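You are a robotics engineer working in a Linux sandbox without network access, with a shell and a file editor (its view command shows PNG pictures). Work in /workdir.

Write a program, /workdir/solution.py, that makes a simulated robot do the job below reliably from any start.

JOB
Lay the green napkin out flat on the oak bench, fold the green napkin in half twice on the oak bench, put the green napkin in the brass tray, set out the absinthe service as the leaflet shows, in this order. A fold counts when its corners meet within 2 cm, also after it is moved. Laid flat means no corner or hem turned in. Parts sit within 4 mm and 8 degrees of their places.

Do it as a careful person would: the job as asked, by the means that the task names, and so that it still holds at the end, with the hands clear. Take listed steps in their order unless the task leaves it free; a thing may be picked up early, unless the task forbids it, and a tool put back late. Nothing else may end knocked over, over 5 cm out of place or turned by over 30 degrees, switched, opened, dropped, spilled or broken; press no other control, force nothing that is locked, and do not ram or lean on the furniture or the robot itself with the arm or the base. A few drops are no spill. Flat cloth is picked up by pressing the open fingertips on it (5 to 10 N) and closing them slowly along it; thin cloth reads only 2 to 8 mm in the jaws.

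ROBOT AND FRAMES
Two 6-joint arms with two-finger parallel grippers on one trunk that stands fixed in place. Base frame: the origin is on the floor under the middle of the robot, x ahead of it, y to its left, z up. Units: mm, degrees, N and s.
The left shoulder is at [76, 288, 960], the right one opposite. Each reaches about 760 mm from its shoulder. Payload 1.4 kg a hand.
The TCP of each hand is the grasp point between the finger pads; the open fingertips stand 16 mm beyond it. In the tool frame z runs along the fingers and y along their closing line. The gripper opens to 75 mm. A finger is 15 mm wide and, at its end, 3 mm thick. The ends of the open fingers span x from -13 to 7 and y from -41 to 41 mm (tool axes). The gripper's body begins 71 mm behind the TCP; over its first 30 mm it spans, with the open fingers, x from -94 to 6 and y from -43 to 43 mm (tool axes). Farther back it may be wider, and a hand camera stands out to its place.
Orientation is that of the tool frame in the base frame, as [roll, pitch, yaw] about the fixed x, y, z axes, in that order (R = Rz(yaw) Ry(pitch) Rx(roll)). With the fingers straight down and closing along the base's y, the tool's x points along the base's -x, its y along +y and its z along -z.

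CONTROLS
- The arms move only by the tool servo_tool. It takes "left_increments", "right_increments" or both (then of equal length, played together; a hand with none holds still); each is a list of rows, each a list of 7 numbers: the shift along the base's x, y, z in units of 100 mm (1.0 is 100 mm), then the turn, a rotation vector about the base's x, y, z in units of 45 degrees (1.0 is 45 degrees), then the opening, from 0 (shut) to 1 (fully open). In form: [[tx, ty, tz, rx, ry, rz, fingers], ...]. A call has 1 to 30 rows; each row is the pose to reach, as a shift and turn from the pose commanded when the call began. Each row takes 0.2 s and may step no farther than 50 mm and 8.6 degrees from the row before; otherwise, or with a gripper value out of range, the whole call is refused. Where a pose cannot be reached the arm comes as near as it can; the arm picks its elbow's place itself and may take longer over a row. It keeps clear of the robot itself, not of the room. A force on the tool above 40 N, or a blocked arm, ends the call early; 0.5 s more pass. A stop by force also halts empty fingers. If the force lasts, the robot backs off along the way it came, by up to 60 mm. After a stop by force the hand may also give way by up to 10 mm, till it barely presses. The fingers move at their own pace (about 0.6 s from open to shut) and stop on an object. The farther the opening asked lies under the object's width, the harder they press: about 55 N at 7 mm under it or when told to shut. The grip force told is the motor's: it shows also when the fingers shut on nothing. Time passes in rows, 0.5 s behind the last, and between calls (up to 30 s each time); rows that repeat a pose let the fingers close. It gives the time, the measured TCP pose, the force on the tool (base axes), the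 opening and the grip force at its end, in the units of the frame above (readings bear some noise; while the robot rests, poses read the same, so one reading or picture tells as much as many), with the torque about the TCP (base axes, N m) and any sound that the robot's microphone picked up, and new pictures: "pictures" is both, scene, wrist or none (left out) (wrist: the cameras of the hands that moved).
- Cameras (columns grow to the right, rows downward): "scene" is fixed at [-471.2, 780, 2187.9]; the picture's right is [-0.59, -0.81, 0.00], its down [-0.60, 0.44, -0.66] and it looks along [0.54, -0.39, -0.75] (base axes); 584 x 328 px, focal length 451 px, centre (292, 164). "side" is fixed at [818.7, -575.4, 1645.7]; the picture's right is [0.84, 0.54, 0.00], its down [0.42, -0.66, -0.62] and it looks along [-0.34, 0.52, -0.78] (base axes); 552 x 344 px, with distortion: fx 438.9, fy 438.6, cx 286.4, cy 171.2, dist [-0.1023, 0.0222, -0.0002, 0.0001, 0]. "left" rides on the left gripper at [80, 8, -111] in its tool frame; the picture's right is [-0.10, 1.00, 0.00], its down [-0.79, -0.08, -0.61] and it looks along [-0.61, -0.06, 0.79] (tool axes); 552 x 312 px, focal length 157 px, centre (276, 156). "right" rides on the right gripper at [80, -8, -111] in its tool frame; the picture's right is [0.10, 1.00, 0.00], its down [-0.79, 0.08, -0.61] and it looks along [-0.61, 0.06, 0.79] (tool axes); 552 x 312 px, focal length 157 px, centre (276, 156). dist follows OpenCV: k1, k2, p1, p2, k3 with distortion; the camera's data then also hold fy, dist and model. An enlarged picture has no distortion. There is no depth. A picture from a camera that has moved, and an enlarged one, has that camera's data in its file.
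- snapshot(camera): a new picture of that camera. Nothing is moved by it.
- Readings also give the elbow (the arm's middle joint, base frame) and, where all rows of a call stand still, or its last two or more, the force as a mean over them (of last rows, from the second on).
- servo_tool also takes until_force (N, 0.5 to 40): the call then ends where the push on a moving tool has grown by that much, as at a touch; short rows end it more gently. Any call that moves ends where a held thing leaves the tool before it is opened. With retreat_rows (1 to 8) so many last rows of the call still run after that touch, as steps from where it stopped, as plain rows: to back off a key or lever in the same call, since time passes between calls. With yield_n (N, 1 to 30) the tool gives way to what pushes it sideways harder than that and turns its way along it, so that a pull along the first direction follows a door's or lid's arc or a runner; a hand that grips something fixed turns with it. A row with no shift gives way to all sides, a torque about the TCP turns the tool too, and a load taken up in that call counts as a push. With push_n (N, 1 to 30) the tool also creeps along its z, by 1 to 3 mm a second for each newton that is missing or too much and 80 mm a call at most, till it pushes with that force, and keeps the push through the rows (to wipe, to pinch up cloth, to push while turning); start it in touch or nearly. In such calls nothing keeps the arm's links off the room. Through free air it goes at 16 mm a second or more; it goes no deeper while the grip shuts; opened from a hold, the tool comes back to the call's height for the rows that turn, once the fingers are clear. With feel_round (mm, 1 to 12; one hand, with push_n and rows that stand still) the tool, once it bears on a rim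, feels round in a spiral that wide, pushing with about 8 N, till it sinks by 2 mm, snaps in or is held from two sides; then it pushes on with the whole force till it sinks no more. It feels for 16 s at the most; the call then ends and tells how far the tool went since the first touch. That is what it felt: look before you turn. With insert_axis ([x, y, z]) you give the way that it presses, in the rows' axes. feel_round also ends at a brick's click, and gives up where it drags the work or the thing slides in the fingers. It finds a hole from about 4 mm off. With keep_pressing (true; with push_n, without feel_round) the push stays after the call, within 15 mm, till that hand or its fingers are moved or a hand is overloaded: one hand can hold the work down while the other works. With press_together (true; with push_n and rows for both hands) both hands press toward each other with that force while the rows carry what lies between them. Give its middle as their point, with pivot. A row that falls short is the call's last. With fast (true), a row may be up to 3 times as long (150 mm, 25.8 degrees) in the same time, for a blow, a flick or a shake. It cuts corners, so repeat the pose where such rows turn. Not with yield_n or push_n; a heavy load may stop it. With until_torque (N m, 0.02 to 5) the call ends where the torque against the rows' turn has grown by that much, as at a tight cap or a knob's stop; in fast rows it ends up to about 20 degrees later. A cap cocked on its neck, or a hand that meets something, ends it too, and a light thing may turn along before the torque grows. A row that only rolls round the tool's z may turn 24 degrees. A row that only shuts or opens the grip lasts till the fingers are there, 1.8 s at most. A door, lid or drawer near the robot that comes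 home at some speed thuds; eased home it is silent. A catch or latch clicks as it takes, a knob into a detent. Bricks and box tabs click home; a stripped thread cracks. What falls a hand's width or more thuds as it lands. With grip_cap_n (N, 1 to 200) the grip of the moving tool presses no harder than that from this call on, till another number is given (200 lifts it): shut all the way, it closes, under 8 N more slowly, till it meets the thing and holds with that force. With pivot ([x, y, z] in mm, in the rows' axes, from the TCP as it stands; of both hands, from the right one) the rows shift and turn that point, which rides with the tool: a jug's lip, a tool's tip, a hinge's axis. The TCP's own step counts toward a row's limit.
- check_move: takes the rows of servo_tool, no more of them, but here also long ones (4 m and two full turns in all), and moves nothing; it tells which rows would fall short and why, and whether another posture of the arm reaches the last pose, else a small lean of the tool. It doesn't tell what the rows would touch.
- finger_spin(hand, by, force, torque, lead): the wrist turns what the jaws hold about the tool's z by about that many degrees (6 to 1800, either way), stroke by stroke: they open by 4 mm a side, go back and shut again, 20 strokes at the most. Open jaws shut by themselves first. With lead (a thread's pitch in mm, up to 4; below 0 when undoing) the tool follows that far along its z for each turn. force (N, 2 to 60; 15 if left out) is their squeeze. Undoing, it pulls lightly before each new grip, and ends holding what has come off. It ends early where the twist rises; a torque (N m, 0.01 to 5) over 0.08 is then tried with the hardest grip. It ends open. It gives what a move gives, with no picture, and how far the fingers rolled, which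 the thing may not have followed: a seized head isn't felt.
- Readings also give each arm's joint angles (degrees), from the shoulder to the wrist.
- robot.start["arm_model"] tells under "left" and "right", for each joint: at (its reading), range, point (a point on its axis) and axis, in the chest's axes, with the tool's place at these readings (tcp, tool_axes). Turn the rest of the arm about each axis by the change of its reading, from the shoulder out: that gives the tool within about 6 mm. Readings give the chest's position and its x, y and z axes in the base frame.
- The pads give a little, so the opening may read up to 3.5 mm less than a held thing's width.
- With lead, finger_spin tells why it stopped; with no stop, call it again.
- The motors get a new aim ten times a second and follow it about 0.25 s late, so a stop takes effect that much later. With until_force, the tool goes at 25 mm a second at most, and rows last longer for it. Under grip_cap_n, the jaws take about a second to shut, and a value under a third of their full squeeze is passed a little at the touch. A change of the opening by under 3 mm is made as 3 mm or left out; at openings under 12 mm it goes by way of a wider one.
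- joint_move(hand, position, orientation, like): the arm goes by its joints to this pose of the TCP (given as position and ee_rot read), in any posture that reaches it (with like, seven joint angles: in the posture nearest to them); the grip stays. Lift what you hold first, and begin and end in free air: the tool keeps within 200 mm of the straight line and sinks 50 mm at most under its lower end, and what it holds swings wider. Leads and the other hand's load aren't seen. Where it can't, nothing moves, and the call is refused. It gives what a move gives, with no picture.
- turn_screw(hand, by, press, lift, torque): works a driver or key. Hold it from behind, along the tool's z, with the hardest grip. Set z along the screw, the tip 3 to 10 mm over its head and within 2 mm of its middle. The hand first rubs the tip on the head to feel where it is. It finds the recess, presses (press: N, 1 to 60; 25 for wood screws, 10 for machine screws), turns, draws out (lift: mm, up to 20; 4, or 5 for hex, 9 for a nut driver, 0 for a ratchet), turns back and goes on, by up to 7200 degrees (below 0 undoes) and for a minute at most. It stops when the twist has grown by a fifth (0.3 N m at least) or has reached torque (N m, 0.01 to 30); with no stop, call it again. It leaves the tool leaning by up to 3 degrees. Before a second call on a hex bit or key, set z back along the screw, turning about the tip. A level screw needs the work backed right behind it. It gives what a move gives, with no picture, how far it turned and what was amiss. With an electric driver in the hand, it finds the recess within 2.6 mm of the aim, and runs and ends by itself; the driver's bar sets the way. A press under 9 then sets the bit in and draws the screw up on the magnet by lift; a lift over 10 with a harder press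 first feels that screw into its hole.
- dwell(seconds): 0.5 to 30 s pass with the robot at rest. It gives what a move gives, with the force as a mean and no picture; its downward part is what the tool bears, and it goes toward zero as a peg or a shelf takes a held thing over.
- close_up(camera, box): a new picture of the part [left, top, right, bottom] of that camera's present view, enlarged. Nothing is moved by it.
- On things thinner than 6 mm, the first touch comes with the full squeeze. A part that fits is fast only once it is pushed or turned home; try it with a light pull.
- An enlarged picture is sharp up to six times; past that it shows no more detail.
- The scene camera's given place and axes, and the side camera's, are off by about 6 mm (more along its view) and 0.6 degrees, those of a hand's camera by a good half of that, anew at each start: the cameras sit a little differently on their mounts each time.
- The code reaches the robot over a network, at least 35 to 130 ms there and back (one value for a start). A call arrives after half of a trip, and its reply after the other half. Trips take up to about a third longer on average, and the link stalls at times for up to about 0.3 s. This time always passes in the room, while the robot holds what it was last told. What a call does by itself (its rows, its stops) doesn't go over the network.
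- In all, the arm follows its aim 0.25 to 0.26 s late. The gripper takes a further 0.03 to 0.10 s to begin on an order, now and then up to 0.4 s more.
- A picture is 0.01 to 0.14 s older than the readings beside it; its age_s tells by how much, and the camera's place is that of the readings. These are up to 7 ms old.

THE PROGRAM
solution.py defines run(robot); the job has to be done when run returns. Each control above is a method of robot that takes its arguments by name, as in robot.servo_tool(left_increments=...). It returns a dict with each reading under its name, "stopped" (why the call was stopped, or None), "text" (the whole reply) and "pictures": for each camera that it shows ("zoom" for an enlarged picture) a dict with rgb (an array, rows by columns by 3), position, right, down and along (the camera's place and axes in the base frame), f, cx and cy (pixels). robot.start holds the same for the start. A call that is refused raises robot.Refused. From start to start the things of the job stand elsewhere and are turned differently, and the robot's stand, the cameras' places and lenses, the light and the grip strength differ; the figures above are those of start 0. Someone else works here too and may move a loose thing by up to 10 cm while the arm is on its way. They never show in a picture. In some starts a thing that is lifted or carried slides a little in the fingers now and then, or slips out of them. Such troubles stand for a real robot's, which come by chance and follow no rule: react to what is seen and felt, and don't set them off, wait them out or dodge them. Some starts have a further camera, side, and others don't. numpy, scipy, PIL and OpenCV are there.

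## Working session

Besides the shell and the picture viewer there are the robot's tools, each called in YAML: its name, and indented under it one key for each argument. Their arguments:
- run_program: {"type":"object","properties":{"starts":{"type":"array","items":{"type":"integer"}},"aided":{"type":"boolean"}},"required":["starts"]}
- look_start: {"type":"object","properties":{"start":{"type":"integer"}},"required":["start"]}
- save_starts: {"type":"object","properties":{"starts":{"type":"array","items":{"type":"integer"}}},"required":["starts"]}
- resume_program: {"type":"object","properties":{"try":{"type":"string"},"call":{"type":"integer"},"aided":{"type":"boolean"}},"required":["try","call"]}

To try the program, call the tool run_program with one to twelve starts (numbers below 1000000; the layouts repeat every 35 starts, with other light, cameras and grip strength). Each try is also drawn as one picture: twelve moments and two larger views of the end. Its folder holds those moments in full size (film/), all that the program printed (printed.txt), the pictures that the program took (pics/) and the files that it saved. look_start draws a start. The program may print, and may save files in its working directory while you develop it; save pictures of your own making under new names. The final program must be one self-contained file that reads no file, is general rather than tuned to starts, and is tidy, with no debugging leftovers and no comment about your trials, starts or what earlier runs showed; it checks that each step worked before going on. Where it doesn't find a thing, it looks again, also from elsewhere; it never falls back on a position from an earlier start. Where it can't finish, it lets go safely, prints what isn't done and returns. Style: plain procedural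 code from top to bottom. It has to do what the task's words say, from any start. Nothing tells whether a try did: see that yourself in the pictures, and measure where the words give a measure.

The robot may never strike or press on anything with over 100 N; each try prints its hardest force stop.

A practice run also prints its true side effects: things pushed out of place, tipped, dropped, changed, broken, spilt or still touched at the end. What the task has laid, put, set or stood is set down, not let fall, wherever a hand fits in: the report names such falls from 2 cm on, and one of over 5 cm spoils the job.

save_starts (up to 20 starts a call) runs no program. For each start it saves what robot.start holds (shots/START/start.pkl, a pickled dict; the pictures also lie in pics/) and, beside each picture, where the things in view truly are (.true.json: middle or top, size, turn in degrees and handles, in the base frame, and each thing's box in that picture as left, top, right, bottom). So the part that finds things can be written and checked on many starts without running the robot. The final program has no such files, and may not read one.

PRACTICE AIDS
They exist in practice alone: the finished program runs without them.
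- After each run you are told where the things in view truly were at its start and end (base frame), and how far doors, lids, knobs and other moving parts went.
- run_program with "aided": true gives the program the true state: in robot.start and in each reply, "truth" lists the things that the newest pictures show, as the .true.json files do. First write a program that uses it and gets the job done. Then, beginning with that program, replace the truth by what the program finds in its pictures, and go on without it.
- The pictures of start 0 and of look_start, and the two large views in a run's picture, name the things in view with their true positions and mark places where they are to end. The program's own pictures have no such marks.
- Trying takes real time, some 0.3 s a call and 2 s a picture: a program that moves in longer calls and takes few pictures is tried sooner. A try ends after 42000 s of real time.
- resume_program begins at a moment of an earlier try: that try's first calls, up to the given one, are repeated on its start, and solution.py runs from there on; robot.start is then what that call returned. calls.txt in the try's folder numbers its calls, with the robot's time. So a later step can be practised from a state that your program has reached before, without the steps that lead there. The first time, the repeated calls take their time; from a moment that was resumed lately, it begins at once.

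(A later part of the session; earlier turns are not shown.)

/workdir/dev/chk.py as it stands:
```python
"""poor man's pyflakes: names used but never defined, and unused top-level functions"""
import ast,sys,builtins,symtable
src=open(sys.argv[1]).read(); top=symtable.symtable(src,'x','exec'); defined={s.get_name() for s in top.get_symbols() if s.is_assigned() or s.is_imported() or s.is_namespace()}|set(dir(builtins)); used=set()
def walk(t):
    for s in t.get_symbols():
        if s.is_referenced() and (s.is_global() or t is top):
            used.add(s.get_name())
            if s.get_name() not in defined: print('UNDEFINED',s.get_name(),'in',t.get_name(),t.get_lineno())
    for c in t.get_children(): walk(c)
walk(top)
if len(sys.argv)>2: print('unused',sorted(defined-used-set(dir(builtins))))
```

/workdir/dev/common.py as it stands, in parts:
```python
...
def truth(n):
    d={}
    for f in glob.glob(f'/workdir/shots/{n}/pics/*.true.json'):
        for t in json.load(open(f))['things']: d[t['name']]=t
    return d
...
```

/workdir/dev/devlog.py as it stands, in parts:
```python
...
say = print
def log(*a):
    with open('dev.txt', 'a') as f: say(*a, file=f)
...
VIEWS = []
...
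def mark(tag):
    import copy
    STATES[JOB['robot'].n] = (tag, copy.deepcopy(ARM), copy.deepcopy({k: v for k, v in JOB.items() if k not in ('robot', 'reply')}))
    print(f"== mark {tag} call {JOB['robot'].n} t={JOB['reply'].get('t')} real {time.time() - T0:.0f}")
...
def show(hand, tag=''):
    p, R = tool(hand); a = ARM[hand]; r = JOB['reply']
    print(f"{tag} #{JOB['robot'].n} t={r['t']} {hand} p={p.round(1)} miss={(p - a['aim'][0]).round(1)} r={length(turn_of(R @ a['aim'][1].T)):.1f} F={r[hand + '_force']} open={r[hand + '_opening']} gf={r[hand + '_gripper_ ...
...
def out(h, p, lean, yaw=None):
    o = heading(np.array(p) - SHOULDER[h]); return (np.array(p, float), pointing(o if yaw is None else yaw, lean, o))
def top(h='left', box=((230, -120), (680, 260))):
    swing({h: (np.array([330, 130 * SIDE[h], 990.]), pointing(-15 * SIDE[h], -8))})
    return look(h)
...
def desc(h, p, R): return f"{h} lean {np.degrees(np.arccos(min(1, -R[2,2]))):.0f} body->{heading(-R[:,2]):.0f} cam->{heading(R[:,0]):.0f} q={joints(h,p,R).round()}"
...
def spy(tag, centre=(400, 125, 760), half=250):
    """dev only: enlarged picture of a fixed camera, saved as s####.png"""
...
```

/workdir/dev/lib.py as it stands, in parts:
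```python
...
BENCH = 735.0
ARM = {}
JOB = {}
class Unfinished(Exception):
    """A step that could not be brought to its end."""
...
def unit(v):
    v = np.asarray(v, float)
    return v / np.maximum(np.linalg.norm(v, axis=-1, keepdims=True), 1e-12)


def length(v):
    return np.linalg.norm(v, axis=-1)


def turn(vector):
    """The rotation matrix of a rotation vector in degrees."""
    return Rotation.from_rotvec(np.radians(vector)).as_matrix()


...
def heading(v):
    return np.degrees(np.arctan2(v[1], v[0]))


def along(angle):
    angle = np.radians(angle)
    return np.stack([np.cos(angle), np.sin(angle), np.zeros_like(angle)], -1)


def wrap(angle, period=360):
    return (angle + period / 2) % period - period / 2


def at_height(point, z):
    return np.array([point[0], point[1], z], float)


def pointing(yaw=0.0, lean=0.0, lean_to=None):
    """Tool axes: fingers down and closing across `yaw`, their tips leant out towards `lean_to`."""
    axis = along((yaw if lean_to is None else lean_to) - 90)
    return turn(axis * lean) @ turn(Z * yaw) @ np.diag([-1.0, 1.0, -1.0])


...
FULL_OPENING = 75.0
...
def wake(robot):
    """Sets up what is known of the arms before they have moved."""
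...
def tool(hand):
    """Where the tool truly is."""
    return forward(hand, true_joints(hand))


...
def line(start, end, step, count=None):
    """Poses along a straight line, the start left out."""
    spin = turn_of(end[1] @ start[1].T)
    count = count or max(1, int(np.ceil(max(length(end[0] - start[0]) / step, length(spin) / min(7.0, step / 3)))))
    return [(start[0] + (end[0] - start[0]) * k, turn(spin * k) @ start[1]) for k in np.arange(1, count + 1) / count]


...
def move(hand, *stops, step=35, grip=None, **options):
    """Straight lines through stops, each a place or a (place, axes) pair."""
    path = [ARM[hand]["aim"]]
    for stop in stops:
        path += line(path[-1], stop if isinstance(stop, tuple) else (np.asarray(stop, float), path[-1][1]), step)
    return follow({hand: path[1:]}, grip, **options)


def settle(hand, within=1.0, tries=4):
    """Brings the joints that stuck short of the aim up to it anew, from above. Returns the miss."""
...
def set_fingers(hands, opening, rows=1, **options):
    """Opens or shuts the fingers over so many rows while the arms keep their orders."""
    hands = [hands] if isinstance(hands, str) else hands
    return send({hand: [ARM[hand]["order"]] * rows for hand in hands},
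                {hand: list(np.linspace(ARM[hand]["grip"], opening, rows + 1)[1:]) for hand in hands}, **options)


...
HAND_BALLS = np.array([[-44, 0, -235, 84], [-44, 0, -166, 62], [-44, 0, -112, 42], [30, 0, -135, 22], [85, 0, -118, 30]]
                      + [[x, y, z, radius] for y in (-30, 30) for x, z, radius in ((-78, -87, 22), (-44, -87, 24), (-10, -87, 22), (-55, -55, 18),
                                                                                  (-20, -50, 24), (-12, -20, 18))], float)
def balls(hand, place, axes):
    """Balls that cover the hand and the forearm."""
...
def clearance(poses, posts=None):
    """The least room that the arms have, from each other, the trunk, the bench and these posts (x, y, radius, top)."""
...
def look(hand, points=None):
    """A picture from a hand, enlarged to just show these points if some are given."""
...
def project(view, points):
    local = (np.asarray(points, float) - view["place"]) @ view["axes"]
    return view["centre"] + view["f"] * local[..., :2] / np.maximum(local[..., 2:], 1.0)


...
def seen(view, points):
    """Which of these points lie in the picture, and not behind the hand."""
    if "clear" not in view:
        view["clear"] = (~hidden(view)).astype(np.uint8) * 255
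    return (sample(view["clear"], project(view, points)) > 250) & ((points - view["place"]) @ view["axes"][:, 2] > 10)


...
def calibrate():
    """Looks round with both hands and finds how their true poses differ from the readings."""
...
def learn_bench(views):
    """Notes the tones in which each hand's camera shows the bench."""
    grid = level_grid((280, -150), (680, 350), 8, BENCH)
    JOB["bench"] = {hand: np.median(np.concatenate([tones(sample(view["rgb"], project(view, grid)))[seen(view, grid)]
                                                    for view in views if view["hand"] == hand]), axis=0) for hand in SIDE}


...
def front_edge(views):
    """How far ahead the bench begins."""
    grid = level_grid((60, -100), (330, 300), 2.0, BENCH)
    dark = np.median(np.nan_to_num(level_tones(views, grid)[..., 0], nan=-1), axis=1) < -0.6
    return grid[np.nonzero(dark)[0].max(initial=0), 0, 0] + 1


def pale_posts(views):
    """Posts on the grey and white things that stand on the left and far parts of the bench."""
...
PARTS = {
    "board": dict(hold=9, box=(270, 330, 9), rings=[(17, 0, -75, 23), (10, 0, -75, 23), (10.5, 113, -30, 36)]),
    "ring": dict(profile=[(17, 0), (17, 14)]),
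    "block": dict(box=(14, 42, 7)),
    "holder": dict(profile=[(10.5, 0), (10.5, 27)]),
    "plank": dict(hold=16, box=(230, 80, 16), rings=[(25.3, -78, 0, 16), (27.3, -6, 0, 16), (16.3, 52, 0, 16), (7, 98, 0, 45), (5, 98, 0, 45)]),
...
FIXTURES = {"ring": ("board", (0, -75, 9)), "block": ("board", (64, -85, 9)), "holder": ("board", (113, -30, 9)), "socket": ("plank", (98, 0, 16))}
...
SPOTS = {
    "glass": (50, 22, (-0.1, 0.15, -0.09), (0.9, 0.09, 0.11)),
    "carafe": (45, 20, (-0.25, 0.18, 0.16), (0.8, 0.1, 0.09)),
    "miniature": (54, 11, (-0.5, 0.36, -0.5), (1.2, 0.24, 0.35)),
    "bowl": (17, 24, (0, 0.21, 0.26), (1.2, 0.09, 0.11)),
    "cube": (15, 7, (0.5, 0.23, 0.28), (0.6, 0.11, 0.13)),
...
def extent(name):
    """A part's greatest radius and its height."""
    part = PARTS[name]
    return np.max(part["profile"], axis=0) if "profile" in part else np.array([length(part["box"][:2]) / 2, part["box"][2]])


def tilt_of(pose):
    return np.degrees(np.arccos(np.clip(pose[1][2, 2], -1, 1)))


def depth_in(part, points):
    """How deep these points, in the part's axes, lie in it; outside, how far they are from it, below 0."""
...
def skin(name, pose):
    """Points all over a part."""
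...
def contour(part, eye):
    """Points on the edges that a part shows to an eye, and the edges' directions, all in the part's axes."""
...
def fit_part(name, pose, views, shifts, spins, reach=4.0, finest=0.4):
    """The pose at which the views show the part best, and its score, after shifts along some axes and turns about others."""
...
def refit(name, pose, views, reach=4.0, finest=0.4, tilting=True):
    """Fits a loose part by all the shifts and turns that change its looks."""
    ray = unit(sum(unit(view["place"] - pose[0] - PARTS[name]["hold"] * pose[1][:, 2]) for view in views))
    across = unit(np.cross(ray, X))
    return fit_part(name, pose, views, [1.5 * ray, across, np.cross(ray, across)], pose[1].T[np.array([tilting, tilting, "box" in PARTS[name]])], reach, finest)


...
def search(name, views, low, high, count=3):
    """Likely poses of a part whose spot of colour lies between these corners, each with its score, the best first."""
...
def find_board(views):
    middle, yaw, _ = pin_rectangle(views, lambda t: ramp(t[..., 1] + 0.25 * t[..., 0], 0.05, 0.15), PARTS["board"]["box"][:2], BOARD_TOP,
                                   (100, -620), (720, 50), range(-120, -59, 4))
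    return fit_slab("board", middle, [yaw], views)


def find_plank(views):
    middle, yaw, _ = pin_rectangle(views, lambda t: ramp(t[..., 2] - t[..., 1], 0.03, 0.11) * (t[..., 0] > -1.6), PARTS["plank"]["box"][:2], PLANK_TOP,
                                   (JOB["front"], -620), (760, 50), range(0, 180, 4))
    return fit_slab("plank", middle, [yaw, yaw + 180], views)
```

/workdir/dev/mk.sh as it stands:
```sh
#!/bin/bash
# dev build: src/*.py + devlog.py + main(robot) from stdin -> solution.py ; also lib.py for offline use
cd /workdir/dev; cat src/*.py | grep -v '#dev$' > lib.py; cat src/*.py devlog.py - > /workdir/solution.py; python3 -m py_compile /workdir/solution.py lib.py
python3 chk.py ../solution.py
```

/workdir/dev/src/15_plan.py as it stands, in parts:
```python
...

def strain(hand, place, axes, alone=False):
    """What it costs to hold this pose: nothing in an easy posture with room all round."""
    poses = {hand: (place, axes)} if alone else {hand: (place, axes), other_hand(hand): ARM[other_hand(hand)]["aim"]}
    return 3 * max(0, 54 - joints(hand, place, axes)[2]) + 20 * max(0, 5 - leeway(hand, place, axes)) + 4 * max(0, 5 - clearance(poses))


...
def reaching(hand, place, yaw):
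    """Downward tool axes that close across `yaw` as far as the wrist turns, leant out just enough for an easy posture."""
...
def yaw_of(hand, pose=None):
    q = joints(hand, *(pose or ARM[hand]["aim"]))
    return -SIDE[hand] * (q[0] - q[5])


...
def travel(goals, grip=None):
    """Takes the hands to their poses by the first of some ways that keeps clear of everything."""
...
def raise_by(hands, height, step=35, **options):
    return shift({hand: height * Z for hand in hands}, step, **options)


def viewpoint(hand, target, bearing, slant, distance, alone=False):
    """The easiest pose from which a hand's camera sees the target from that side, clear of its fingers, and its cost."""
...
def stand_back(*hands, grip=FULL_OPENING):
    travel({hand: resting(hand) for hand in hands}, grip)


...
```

```bash
cd /workdir/dev; python - <<'E'
s=open('src/15_plan.py').read()
s=s.replace('def strain(hand, place, axes, alone=False):','def strain(hand, place, axes, alone=False, posts=None):').replace('5 - clearance(poses))','5 - clearance(poses, posts))')
open('src/15_plan.py','w').write(s)
E
cat > src/45_find_parts.py <<'E'


# ---------------------------------------------------------------- keeping track of the parts

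HIGH = 915.0


def within(pose, place):
    """The pose of a thing that stands at this place of another."""
    return pose[0] + pose[1] @ place, pose[1]


def box_round(points, margin):
    return np.stack(np.meshgrid(*np.transpose([np.min(points, 0) - margin, np.max(points, 0) + margin])), -1).reshape(-1, 3)


def note(name, pose):
    """Keeps in mind where a thing is, and sets the posts that the arms keep clear of."""
    things = JOB["things"]
    things[name] = pose
    things.update({fixture: within(pose, place) for fixture, (owner, place) in FIXTURES.items() if owner == name})
    JOB["posts"] = list(JOB["others"])
    for name in things.keys() & {*SPOTS, "plank", "socket"}:
        (radius, height), (foot, axes) = extent(name), things[name]
        ends = foot + np.array([-75 * X, 75 * X] if name == "plank" else [0 * Z, height * Z]) @ axes.T
        JOB["posts"] += [(x, y, min(radius, 40) + 11, skin(name, things[name])[:, 2].max())
                         for x, y, _ in np.linspace(*ends, 1 + round(length((ends[1] - ends[0])[:2]) / 45))]


def look_round():
    """Pictures of the whole board from six places over it."""
    middle, views = JOB["things"]["board"][0], []
    for ahead, left, yaw in ((-70, 150, 20), (50, 170, 60), (10, -30, 95), (50, -110, 0), (-80, -110, -20), (-10, 90, -60)):
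        place = at_height(middle + (ahead, left, 0), 965)
        travel({"right": (place, reaching("right", place, yaw))}, FULL_OPENING)
        views.append(look("right"))
    return views


def take_stock(views=()):
    """Looks round and notes where the board and all the parts are. Returns the likely poses of each."""
    views = [*views, *look_round()]
    note("board", refit("board", JOB["things"]["board"], views, 3, 1.2, False)[0])
    middle = JOB["things"]["board"][0]
    found = {name: search(name, views, np.array([JOB["front"], middle[1] - 190, BENCH + 5]), middle + (280, 340, 140)) for name in SPOTS}
    found["plank"] = [find_plank(views)]
    for name, options in found.items():
        if options:
            note(name, options[0][0])
    log('stock', *[f"{n[:4]} {off(n, o[0][0])} {[round(float(s), 2) for _, s in o]}" for n, o in found.items() if o])  #dev
    return {name: [pose for pose, _ in options] for name, options in found.items()}


def close_views(points, names):
    """Enlarged pictures of these points from two sides, from which no other things than the named ones stand before them."""
    target, views, bearings = (points.min(0) + points.max(0)) / 2, [], np.arange(0, 360, 30)
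    for _ in range(2):
        options = []
        for bearing in bearings:
            pose, cost = viewpoint("right", target, bearing, 30, np.clip(1070 - target[2], 240, 310))
            sight = target + np.outer(np.arange(0, 160, 10), along(bearing) / 2 + 0.87 * Z)
            options.append((cost + max(0, HIGH - 5 - pose[0][2]) + max(0, 12 - room_for(sight, names)), bearing, pose))
        _, bearing, pose = min(options, key=lambda option: option[0])
        travel({"right": pose}, FULL_OPENING)
        views.append(look("right", points))
        bearings = bearings[abs(wrap(bearings - bearing)) > 70]
    return views


def room_for(points, apart=()):
    """How far these points are from the bench and from all things but the named ones."""
    return min([points[:, 2].min() - BENCH] + [-depth_in(PARTS[name], (points - foot) @ axes).max()
                                               for name, (foot, axes) in JOB["things"].items() if name not in apart])


def examine(name, pose):
    """Looks closely at where a part is thought to be, and notes its pose. Tells whether it is there."""
    views = close_views(box_round(skin(name, pose), 12), [name, "board", "plank"])
    if name == "plank":
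        found = [refit(name, pose, views, 4, 0.5, False)]
    else:
        spot = within(pose, SPOTS[name][0] * Z)[0]
        found = search(name, views, spot - 30, spot + 30, 1)
    log('examine', name, *[f"{off(name, p)} {s:.2f}" for p, s in found]); sketch(views, {name: p for p, s in found})  #dev
    if found and found[0][1] > 0.4:
        note(name, found[0][0])
    return bool(found) and found[0][1] > 0.4


def locate(name):
    """Makes sure where a part is; if it is not where it was last seen, looks for it all round."""
    if name in JOB["things"] and examine(name, JOB["things"][name]):
        return
    if not any(examine(name, pose) for pose in take_stock()[name]):
        raise Unfinished(f"the {name} is not to be seen")
E
cat > src/50_parts.py <<'E'


# ---------------------------------------------------------------- setting out the service

# For each part, in the leaflet's order: what it goes on, where its foot is then, and how deep it sinks in.
SEATS = {
    "glass": ("plank", (-78, 0, 6), 10),
    "carafe": ("plank", (-6, 0, 6), 10),
    "miniature": ("plank", (52, 0, 6), 10),
    "bowl": ("glass", (0, 0, 83.5), 7),
    "cube": ("bowl", (0, 0, 3), 0),
    "stopper": ("carafe", (0, 0, 100), 12),
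    "stirrer": ("socket", (0, 0, 0), 29),
}
# How wide each part is in the jaws, how hard it is gripped and what it weighs.
GRIPS = {"glass": (57, 20, 1.0), "carafe": (26, 25, 1.0), "miniature": (17, 20, 0.5), "bowl": (56, 20, 0.4), "cube": (16, 8, 0),
         "stopper": (28, 25, 0.2), "stirrer": (13, 20, 0.1)}
PAD = np.array([-3.0, 0, 8])
FINGER = np.array([(x, y, z) for z, back, thick in ((16, -7, 3), (8, -14, 5), (0, -20, 7), (-10, -29, 10), (-20, -37, 14), (-32, -47, 18), (-45, -58, 23), (-58, -70, 27))
                   for x in np.linspace(back, 6, 2 - back // 9) for y in (0, thick / 2, thick)])


def room_for_hand(pose, opening, apart):
    """How far the right hand is from the bench and from all things but the named ones."""
    place, axes = pose
    fingers = place + np.concatenate([(FINGER + opening / 2 * Y) * (1, side, 1) for side in (-1, 1)]) @ axes.T
    body = balls("right", place, axes)[np.r_[HAND_BALLS[:, 2] < -70, [True] * 5]]
    return min([room_for(fingers, apart)] + [(-depth_in(PARTS[name], (body[:, :3] - foot) @ turned) - body[:, 3]).min()
                                             for name, (foot, turned) in JOB["things"].items() if name not in apart])


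def holding(name, pose, yaw, lean):
    """The tool's pose at which it holds a part of this pose from that side."""
    axes = pose[1] @ pointing(yaw, lean)
    return within(pose, PARTS[name]["hold"] * Z)[0] - axes @ PAD, axes


def hold_cost(name, pose, opening, top, apart):
    """What it costs to come straight down from this height to a pose of the tool."""
    cost = max(strain("right", at_height(pose[0], z), pose[1], True, []) for z in (pose[0][2], top))
    if cost > 200:
        return cost
    room = min(room_for_hand((pose[0] + up * Z, pose[1]), opening, apart) for up in (4, 20, 45, 80))
    return cost + max(0, 9 - room) ** 2


def resting_on(name):
    """The things under a part at its seat."""
    return [SEATS[name][0], *resting_on(SEATS[name][0])] if name in SEATS else []


def way_across(name, start, end, rise):
    """The lowest good way, as poses of the tool, on which a part is carried between two holds, and its cost."""
    held = (skin(name, JOB["things"][name]) - start[0]) @ start[1]
    ways = []
    for up in range(0, 141, 20):
        height = max(start[0][2] + 45, end[0][2] + rise) + up
        stops = [(at_height(start[0], height), start[1]), (at_height(end[0], height), end[1])]
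        poses = [stops[0], *line(*stops, 20)]
        room = min(min(room_for(place + held @ axes.T, [name]), room_for_hand((place, axes), GRIPS[name][0], [name])) for place, axes in poses)
        ways.append((stops, max(strain("right", *pose, True, []) for pose in poses) + max(0, 15 - room) ** 2 + up / 20))
        if ways[-1][1] < 10:
            break
    return min(ways, key=lambda way: way[1])


def plan_move(name, goal, rise, apart=()):
    """The best hold for taking a part to this pose, the way there from it, and their cost. It comes down by `rise` at least."""
    pose, width = JOB["things"][name], GRIPS[name][0]
    yaws = range(0, 360, 90 if name == "cube" else 15)
    leans = range(-70, 71, 10) if tilt_of(pose) + tilt_of(goal) > 45 else range(-10, 41, 10)
    plans = []
    for lean in leans:
        starts, ends = ([holding(name, where, yaw, lean) for yaw in yaws] for where in (pose, goal))
        start_costs = [hold_cost(name, start, width + 18, HIGH, [name]) + 150 * abs(start[1][2, 1]) for start in starts]
        if min(start_costs) < 300:
            end_costs = [hold_cost(name, end, width + 8, max(HIGH, end[0][2] + rise), [name, *apart]) for end in ends]
            plans += sorted(((one + other + abs(lean - 15) / 5 + abs(yaw_of("right", start) - yaw_of("right", end)) / 20, start, end)
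                             for one, start in zip(start_costs, starts) if one < 300
                             for other, end in zip(end_costs, ends) if other < 300), key=lambda plan: plan[0])[:5]
    best = None, None, np.inf
    for cost, start, end in sorted(plans, key=lambda plan: plan[0])[:14]:
        if cost + 8 < best[2]:
            way, way_cost = way_across(name, start, end, rise)
            best = min(best, (start, way, cost + way_cost), key=lambda plan: plan[2])
    return best


def squared(name, pose):
    """The same pose, told with the part's y level, and for the cube with its topmost face as its top. A slight tilt is left out."""
    middle, axes = within(pose, extent(name)[1] / 2 * Z)
    if name == "cube":
        axes = max(axes @ Rotation.create_group("O").as_matrix(), key=lambda axes: axes[2, 2])
    if tilt_of((middle, axes)) < (10 if name != "stirrer" else 0.5):
        axes = turn(heading(axes[:, 0]) * Z)
        return (middle - 8 * Z if name == "cube" else within(pose, PARTS[name]["hold"] * Z)[0] - PARTS[name]["hold"] * Z), axes
    if name != "cube":
        axes = turn(heading(axes[:, 2]) * Z) @ turn(tilt_of(pose) * Y)
    return middle - extent(name)[1] / 2 * axes[:, 2], axes


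def grips(name):
    return -6 < ARM["right"]["opening"] - GRIPS[name][0] < 4.5 and JOB["reply"]["right_gripper_force"] > 3


def withdraw():
    raise_by(["right"], 22, 8, push=0 * Z, free=False)
    raise_by(["right"], max(1, HIGH - ARM["right"]["aim"][0][2]))


def pick_up(name, hold):
    """Takes a part at this hold, if it is still seen there from just over it. Tells whether it is in the hand."""
    (place, axes), pose, (width, force, weight) = hold, JOB["things"][name], GRIPS[name]
    over = skin(name, pose)[:, 2].max() + 32 - place[2]
    travel({"right": (at_height(place, max(HIGH, place[2] + over)), axes)}, width + 18)
    move("right", place + over * Z)
    settle("right", 2)
    view = look("right", box_round(skin(name, pose), 8))
    found, score = fit_part(name, pose, [view], [X, Y], [], 3)
    show('right', 'over'); log('   seen', (found[0] - pose[0]).round(1), round(score, 2), '3d', (refit(name, found, [view], 2, .4, False)[0][0] - pose[0]).round(1)); sketch([view], {name: found})  #dev
    if score < 0.22 or length(found[0] - pose[0]) > 9:
        withdraw()
        return False
    place = place + found[0] - pose[0]
    move("right", place + (over - 8) * Z, place, step=10, free=False)
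    show('right', 'at')  #dev
    set_fingers("right", width + 4, rest=1)
    set_fingers("right", 0, grip_cap_n=force, rest=5)
    show('right', 'shut')  #dev
    if not grips(name):
        set_fingers("right", min(ARM["right"]["opening"] + 18, FULL_OPENING))
        withdraw()
        return False
    place, axes = tool("right")
    JOB["held"] = (found[0] - place) @ axes * [1, 0, 1], axes.T @ found[1]
    note(name, found)
    raise_by(["right"], 35, 10, push=weight * Z, free=False)
    return True


def held_pose(pose=None):
    """Where the part in the hand is, or is at that pose of the tool."""
    place, axes = pose or tool("right")
    return place + axes @ JOB["held"][0], axes @ JOB["held"][1]


def see_held(name):
    """Looks how the part lies in the fingers."""
    place, axes = tool("right")
    view = look("right", box_round(skin(name, held_pose()), 5))
    ray = unit(place - view["place"])
    pose, score = fit_part(name, held_pose(), [view], [ray, axes[:, 1], np.cross(ray, axes[:, 1])], [axes[:, 1]], 2, 0.3)
    log('   held', ((pose[0] - place) @ axes - JOB['held'][0]).round(1), round(tilt_of(pose), 1), round(score, 2), off(name, pose)); sketch([view], {name: pose})  #dev
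    JOB["held"] = (pose[0] - place) @ axes, axes.T @ pose[1]
    return score


def see_base(name):
    """Looks past the held part at what it is to go on, and notes its pose. Tells whether it is still there."""
    base = SEATS[name][0]
    pose, seat = JOB["things"][base], seat_of(name)[0]
    points = skin(base, pose)
    view = look("right", box_round(points[length(points - seat) < 85], 6))
    foot, axes = held_pose()
    radii = PARTS[name].get("profile", [(11, 0), (11, 16)])
    view["other"] = [(*(foot + height * axes[:, 2]), np.interp(height, *np.transpose(radii)[::-1])) for height in np.arange(4, extent(name)[1], 6)]
    found, score = refit(base, pose, [view], 2.5, 0.3, False)
    log('   base', (within(found, SEATS[name][1])[0] - seat).round(1), round(score, 2), off(base, found)); sketch([view], {base: found})  #dev
    if score > 0.22:
        note(base, found)
    return score > 0.22


def seat_of(name):
    base, place, _ = SEATS[name]
    return within(JOB["things"][base], place)[0], JOB["things"]["plank"][1]


def presenting(name, goal, up):
    """The tool's pose at which the held part is so far over this pose, turned no more than need be."""
    axes = ARM["right"]["aim"][1]
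    axes = turn(np.degrees(np.cross(axes @ JOB["held"][1][:, 2], goal[1][:, 2]))) @ axes
    if name == "cube":
        axes = turn(wrap(heading(goal[1][:, 0]) - heading(axes @ JOB["held"][1][:, 0]), 90) * Z) @ axes
    return goal[0] + up * Z - axes @ JOB["held"][0], axes


def hover(name, goal, up):
    """Brings the foot of the held part right over this pose, from above. Returns its miss."""
    best = None
    for _ in range(4):
        move("right", presenting(name, goal, up + 14), presenting(name, goal, up), step=8)
        settle("right", 1.0, 2)
        miss = held_pose()[0] - goal[0] - up * Z
        log('   hover', miss.round(1), round(tilt_of(held_pose()), 1))  #dev
        if length(miss[:2]) < 0.9:
            break
    return miss


def release(name):
    """Lets go of the part that stands on something, and goes up."""
    note(name, held_pose())
    move("right", ARM["right"]["aim"], push=0 * Z, free=False)
    set_fingers("right", ARM["right"]["opening"] + 9)
    show('right', 'open')  #dev
    withdraw()


def insert(name):
    """Sets the held part into its seat. Tells whether it went home."""
    sink = SEATS[name][2]
    for attempt in range(4):
        move("right", presenting(name, seat_of(name), sink + 20), step=20)
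        if not grips(name):
            return False
        see_held(name)
        if not see_base(name):
            return False
        goal = seat_of(name)
        hover(name, goal, sink + 5)
        peek(name, 'hover')  #dev
        move("right", presenting(name, goal, -1), step=4, push=-1.5 * Z, free=False)
        miss = held_pose()[0] - goal[0]
        log('   down', miss.round(1)); show('right', 'down'); peek(name, 'down')  #dev
        if miss[2] < max(3, sink / 2):
            return True
        raise_by(["right"], 12, push=GRIPS[name][2] * Z, free=False)
    return False


def is_seated(name):
    """Looks at a part and what it stands on, and tells whether it is at its seat."""
    base = SEATS[name][0]
    seat = seat_of(name)
    points = np.r_[skin(name, seat), skin(base, JOB["things"][base])]
    views = close_views(box_round(points[length((points - seat[0]) * [1, 1, 0.4]) < 55], 6), [name, "board", "plank", *resting_on(name)])
    under, under_score = refit(base, JOB["things"][base], views, 3, 0.4, False)
    pose, score = refit(name, (within(under, SEATS[name][1])[0], seat[1]), views, 2, 0.4)
    miss = pose[0] - within(under, SEATS[name][1])[0]
    log('seated?', name, miss.round(1), round(tilt_of(pose), 1), round(score, 2), round(under_score, 2)); sketch(views, {name: pose, base: under}); peek(name, 'end', False)  #dev
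    note(base, under)
    note(name, seat_of(name))
    return True


def set_out(name):
    """Puts a part at its seat."""
    for _ in range(2):
        locate(name)
        note(name, squared(name, JOB["things"][name]))
        hold, way, cost = plan_move(name, seat_of(name), SEATS[name][2] + 25, resting_on(name)[:2] * (name in ("bowl", "cube", "stopper")))
        log('== plan', name, round(cost), *([desc('right', *hold), desc('right', *way[1]), round(way[1][0][2])] if hold else []))  #dev
        if cost > 250:
            raise Unfinished(f"there is no way to take the {name}")
        if not pick_up(name, hold):
            continue
        move("right", *way, step=28)
        insert(name)
        release(name)
        if is_seated(name):
            return
E
cat >> devlog.py <<'E'
NAMES = {'board': 'absinthe board', 'plank': 'walnut serving plank', 'glass': 'reservoir glass', 'carafe': 'small carafe', 'miniature': 'absinthe miniature', 'bowl': 'dripper bowl', 'cube': 'absinthe sugar cube', 'stopper': 'carafe stopper', 'stirrer': 'stirrer'}
def off(n, p):
    t = JOB['robot'].truth.get(NAMES.get(n))
    if not t: return f"@{p[0].round().astype(int)} t{tilt_of(p):.0f}"
    return f"{(p[0] + p[1][:, 2] * (22.5 if n == 'plank' else extent(n)[1] / 2) - t['centre']).round(1)} t{tilt_of(p):.0f}/{t['tilt']}"
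SK = [0]
def sketch(views, poses):
    for v in views:
        im = (255 * (v['rgb'] / 255.) ** .7).astype(np.uint8)
        for (n, pose), col in zip(poses.items(), ((0, 0, 255), (255, 0, 255))):
            p = pose[0] + contour(PARTS[n], (v['place'] - pose[0]) @ pose[1])[0] @ pose[1].T
            for q in project(v, p[seen(v, p)]): cv2.circle(im, tuple(np.clip(q * 16, -9999, 99999).round().astype(int)), 12, col, -1, cv2.LINE_AA, 4)
        cv2.putText(im, f"{SK[0]} #{v.get('n')}", (3, 18), 0, .6, (255, 255, 0), 2); cv2.imwrite(f"k{SK[0]:03d}.jpg", im[..., ::-1]); SK[0] += 1
        for w in VIEWS:
            if w['n'] == v.get('n'): w['poses'] = poses; w['other'] = v['other']; w['truth'] = {k: JOB['robot'].truth.get(m) for k, m in NAMES.items()}
def true_miss(name):
    T = JOB['robot'].truth
    if NAMES[name] not in T: return ''
    t = T[NAMES[name]]; b = SEATS[name][0]; u = T[NAMES['plank' if b == 'socket' else b]]
    seat = at_height(u['centre'], u['foot_top_z'][0]) + turn(u['yaw'] * Z) @ (np.array(SEATS[name][1]) + np.array([98, 0, 16]) * (b == 'socket'))
    return f"{(at_height(t['centre'], t['foot_top_z'][0]) - seat).round().astype(int)}t{t['tilt']}" + (f"y{wrap(t['yaw'] - T[NAMES['plank']]['yaw'], 90):.0f}" if name == 'cube' else '')
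def peek(name, tag, snap=True):
    if snap and JOB['robot'].truth: spy_(f'{name} {tag}', seat_of(name)[0] + 25 * Z, 90)
    log('   TRUE', name, tag, true_miss(name))
def spy_(tag, c, half):
    t = JOB['robot'].truth; global log; keep, log = log, lambda *a: None; spy(tag, c, half); log = keep
E
cat > m_asm.py <<'E'
def begin(robot):
    wake(robot); JOB['side'] = 'side' in robot.start['pictures']; JOB['fixed'] = robot.log[0][3]
    views, fit = calibrate(); learn_bench(views)
    for v, w in zip(views, VIEWS): w['play'] = v['play']
    JOB.update(front=front_edge(views), others=pale_posts(views), things={}, keep=True)
    own = [view for view in views if view['hand'] == 'right']
    note('board', find_board(own)[0]); stand_back('left'); take_stock(own); log('fit', fit); mark('cal')
def main(robot):
    begin(robot); locate('plank')
    for name in SEATS:
        try: set_out(name); say(name[:4], true_miss(name), end='; ')
        except Unfinished as e: say(e, end='; ')
        mark(name)
E
./mk.sh < m_asm.py; cat fake.py t_dry.py
```

```text
UNDEFINED h in top 2301
UNDEFINED lift in unpinch 2309
"""kinematic dry run: S = fake.load(); r = fake.Robot(S, n)"""
import numpy as np, types, os, common, traceback
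from scipy.spatial.transform import Rotation
def load():
    os.makedirs('/tmp/dry', exist_ok=True); os.chdir('/tmp/dry'); os.system('rm -f /tmp/dry/*')
    S = types.ModuleType('S'); exec(compile(open('/workdir/solution.py').read(), '/workdir/solution.py', 'exec'), S.__dict__); return S
class Robot:
    Refused = ValueError
    def __init__(s, S, n):
        s.S = S; s.start = common.start(n); s.start['truth'] = list(common.truth(n).values()); s.t = 0
        s.pose = {h: S.read_pose(h, s.start) for h in S.SIDE}; s.open = {h: 75. for h in S.SIDE}; s.thick = {h: 2. for h in S.SIDE}; s.limit = 0
    def reply(s, **kw):
        r = dict(t=round(s.t), stopped=None, text='', pictures={}); r.update(kw)
        for h, (p, R) in s.pose.items():
            r.update({h + '_position': p.tolist(), h + '_ee_rot': Rotation.from_matrix(R).as_euler('xyz', True).tolist(), h + '_joint angles': np.insert(s.S.joints(h, p, R), 2, 0).tolist(),
                      h + '_opening': max(s.thick[h], s.open[h]), h + '_gripper_force': 55 * (s.open[h] < s.thick[h]), h + '_force': [0, 0, 0], h + '_ft_torque': [0, 0, 0]})
        return r
    def servo_tool(s, **kw):
        S = s.S; p0 = dict(s.pose); hs = [h for h in S.SIDE if h + '_increments' in kw]; room = lee = 99
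        for k in range(len(kw[hs[0] + '_increments'])):
            s.t += .2
            for h in hs:
                row = np.array(kw[h + '_increments'][k]); s.pose[h] = p0[h][0] + 100 * row[:3], S.turn(45 * row[3:6]) @ p0[h][1]; s.open[h] = 75 * row[6]; lee = min(lee, S.leeway(h, *s.pose[h]))
            room = min(room, S.clearance(s.pose))
        if room < s.limit or lee < 1.2: print(f'   ! room {room:.0f} leeway {lee:.0f}', hs, '<'.join(f.name + ':' + str(f.lineno) for f in traceback.extract_stack()[::-1][5:9]), {h: s.pose[h][0].round() for h in hs})
        return s.reply()
    def dwell(s, **kw): return s.reply()
    def snapshot(s, camera, name=None): return s.reply(pictures={name or camera: dict(rgb=np.zeros((312, 552, 3), np.uint8), f=156.8, cx=276, cy=156, position=[0, 0, 0])})
    def close_up(s, camera, box): return s.snapshot(camera, 'zoom')
import sys, fake, numpy as np
S = fake.load()
def poly(c):
    c = np.array([[*p, 736.] for p in c]); P = np.concatenate([np.linspace(a, b, int(np.linalg.norm(b - a)), endpoint=False) for a, b in zip(c, np.roll(c, -1, 0))]); return P, np.zeros(len(P))
for n in map(int, sys.argv[1:]):
    print('=== layout', n); r = S.Logged(fake.Robot(S, n)); S.wake(r); J = S.JOB; T = r.truth
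    J['front'] = T['oak bench']['top'][0] - 400 if 'top' in T['oak bench'] else T['oak bench']['centre'][0] - 400
    J['posts'] = [(x, y, a + 8, z) for x, y, a, z in S.truth_posts()]; J['lane'] = lane = max(T['absinthe board']['centre'][1] + 373, T['walnut serving plank']['centre'][1] + 355)
    c1 = np.array(T['green napkin']['own_corners'][1]); heap = poly(c1[:2] + np.array([[60 * np.sin(a), 115 - 115 * np.cos(a)] for a in np.arange(0, 6.2, .5)]))
    sq = lambda x0, x1, dy: poly([(x0, lane - 180 + dy), (x1, lane - 180 + dy), (x1, lane + 180 + dy), (x0, lane + 180 + dy)])
    shapes = [heap, heap, sq(235, 570, -25), sq(240, 590, -10), poly([(245,lane-185),(615,lane-185),(615,lane+185),(400,lane+160),(245,lane+185)]), poly([(245,lane-185),(615,lane-185),(595,lane+20),(615,lane+185),(245,lane+185)]), sq(280, 620, 10), sq(260, 620, 0), sq(245, 615, 0), sq(245, 615, 0), sq(245, 615, 0)]; r._r.limit = -12
    S.find_napkin = lambda m, h: (S.survey(m, h), shapes.pop(0))[1]; S.outline = lambda *a, **k: None
    cs = [(c1, 90, 10), ((390, 60, 736), 90, 10), (c1 + (0, 20, 0), 100, 3), ((300, lane - 60, 736), 10, 3)]
    def tc(h, m, half, way, fits):
        S.inspect(h, S.square_round(m, half)); p, i, f = cs.pop(0); p = np.array(p, float); assert fits(p), p; return dict(tip=p, inward=i, fault=f)
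    S.stretch = lambda x, z, a, most=0: (S.carry([S.pair(x, z, a + 105 * (z > 1100) + 10, 70)]), a + 105 * (z > 1100))[1]
    S.trailing_corner = tc; S.stand_back('left', 'right')
    S.spread_napkin(S.find_napkin(heap[0].mean(0), 160)); print()
    S.tuck_in(np.array([[330,540,736],[505,470,736],[430,305,736],[260,370,736.]]), np.array([413,453,757.]), 0.5)
    S.hem_distances = lambda h, s, a: (171, 163, 16); S.outline = lambda *a, **k: sq(330, 505, 0); S.find_napkin = lambda *a: None; S.fold_twice(sq(245, 615, 0))
```

```bash
cd /workdir/dev; ls; wc -l src/*; cat mk.sh
```

```text
__pycache__
ba.py
ba2.py
base.py
both.py
bright.py
chk.py
common.py
devlog.py
f2.py
f3.py
fake.py
film.py
free.pkl
last.py
lib.py
m_asm.py
m_cap.py
m_cloth.py
m_col.py
m_face.py
m_feet.py
m_roll.py
m_tmp.py
m_unfold.py
maps.py
mk.sh
mos.py
moved.py
ortho.py
ortho2.py
osheet.py
ov.py
parts.pkl
plog.py
pv.py
pv2.py
pv3.py
pv4.py
queue.txt
sheet.py
sp.py
src
src_old8
src_old9
t1.py
t10.py
t11.py
t12.py
t13.py
t14.py
t15.py
t16.py
t17.py
t18.py
t19.py
t2.py
t20.py
t21.py
t22.py
t23.py
t24.py
t25.py
t26.py
t3.py
t30.py
t31.py
t32.py
t33.py
t34.py
t35.py
t4.py
t5.py
t6.py
t7.py
t8.py
t9.py
t_dry.py
tr0.pkl
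tr1.pkl
tr2.pkl
ts.py
    65 src/00_head.py
   285 src/10_arm.py
   158 src/15_plan.py
   264 src/20_cam.py
    73 src/22_scene.py
   113 src/25_see_cloth.py
   440 src/30_cloth.py
   269 src/35_fold.py
   215 src/40_see_parts.py
    95 src/45_find_parts.py
   262 src/50_parts.py
  2239 total
#!/bin/bash
# dev build: src/*.py + devlog.py + main(robot) from stdin -> solution.py ; also lib.py for offline use
cd /workdir/dev; cat src/*.py | grep -v '#dev$' > lib.py; cat src/*.py devlog.py - > /workdir/solution.py; python3 -m py_compile /workdir/solution.py lib.py
python3 chk.py ../solution.py
```

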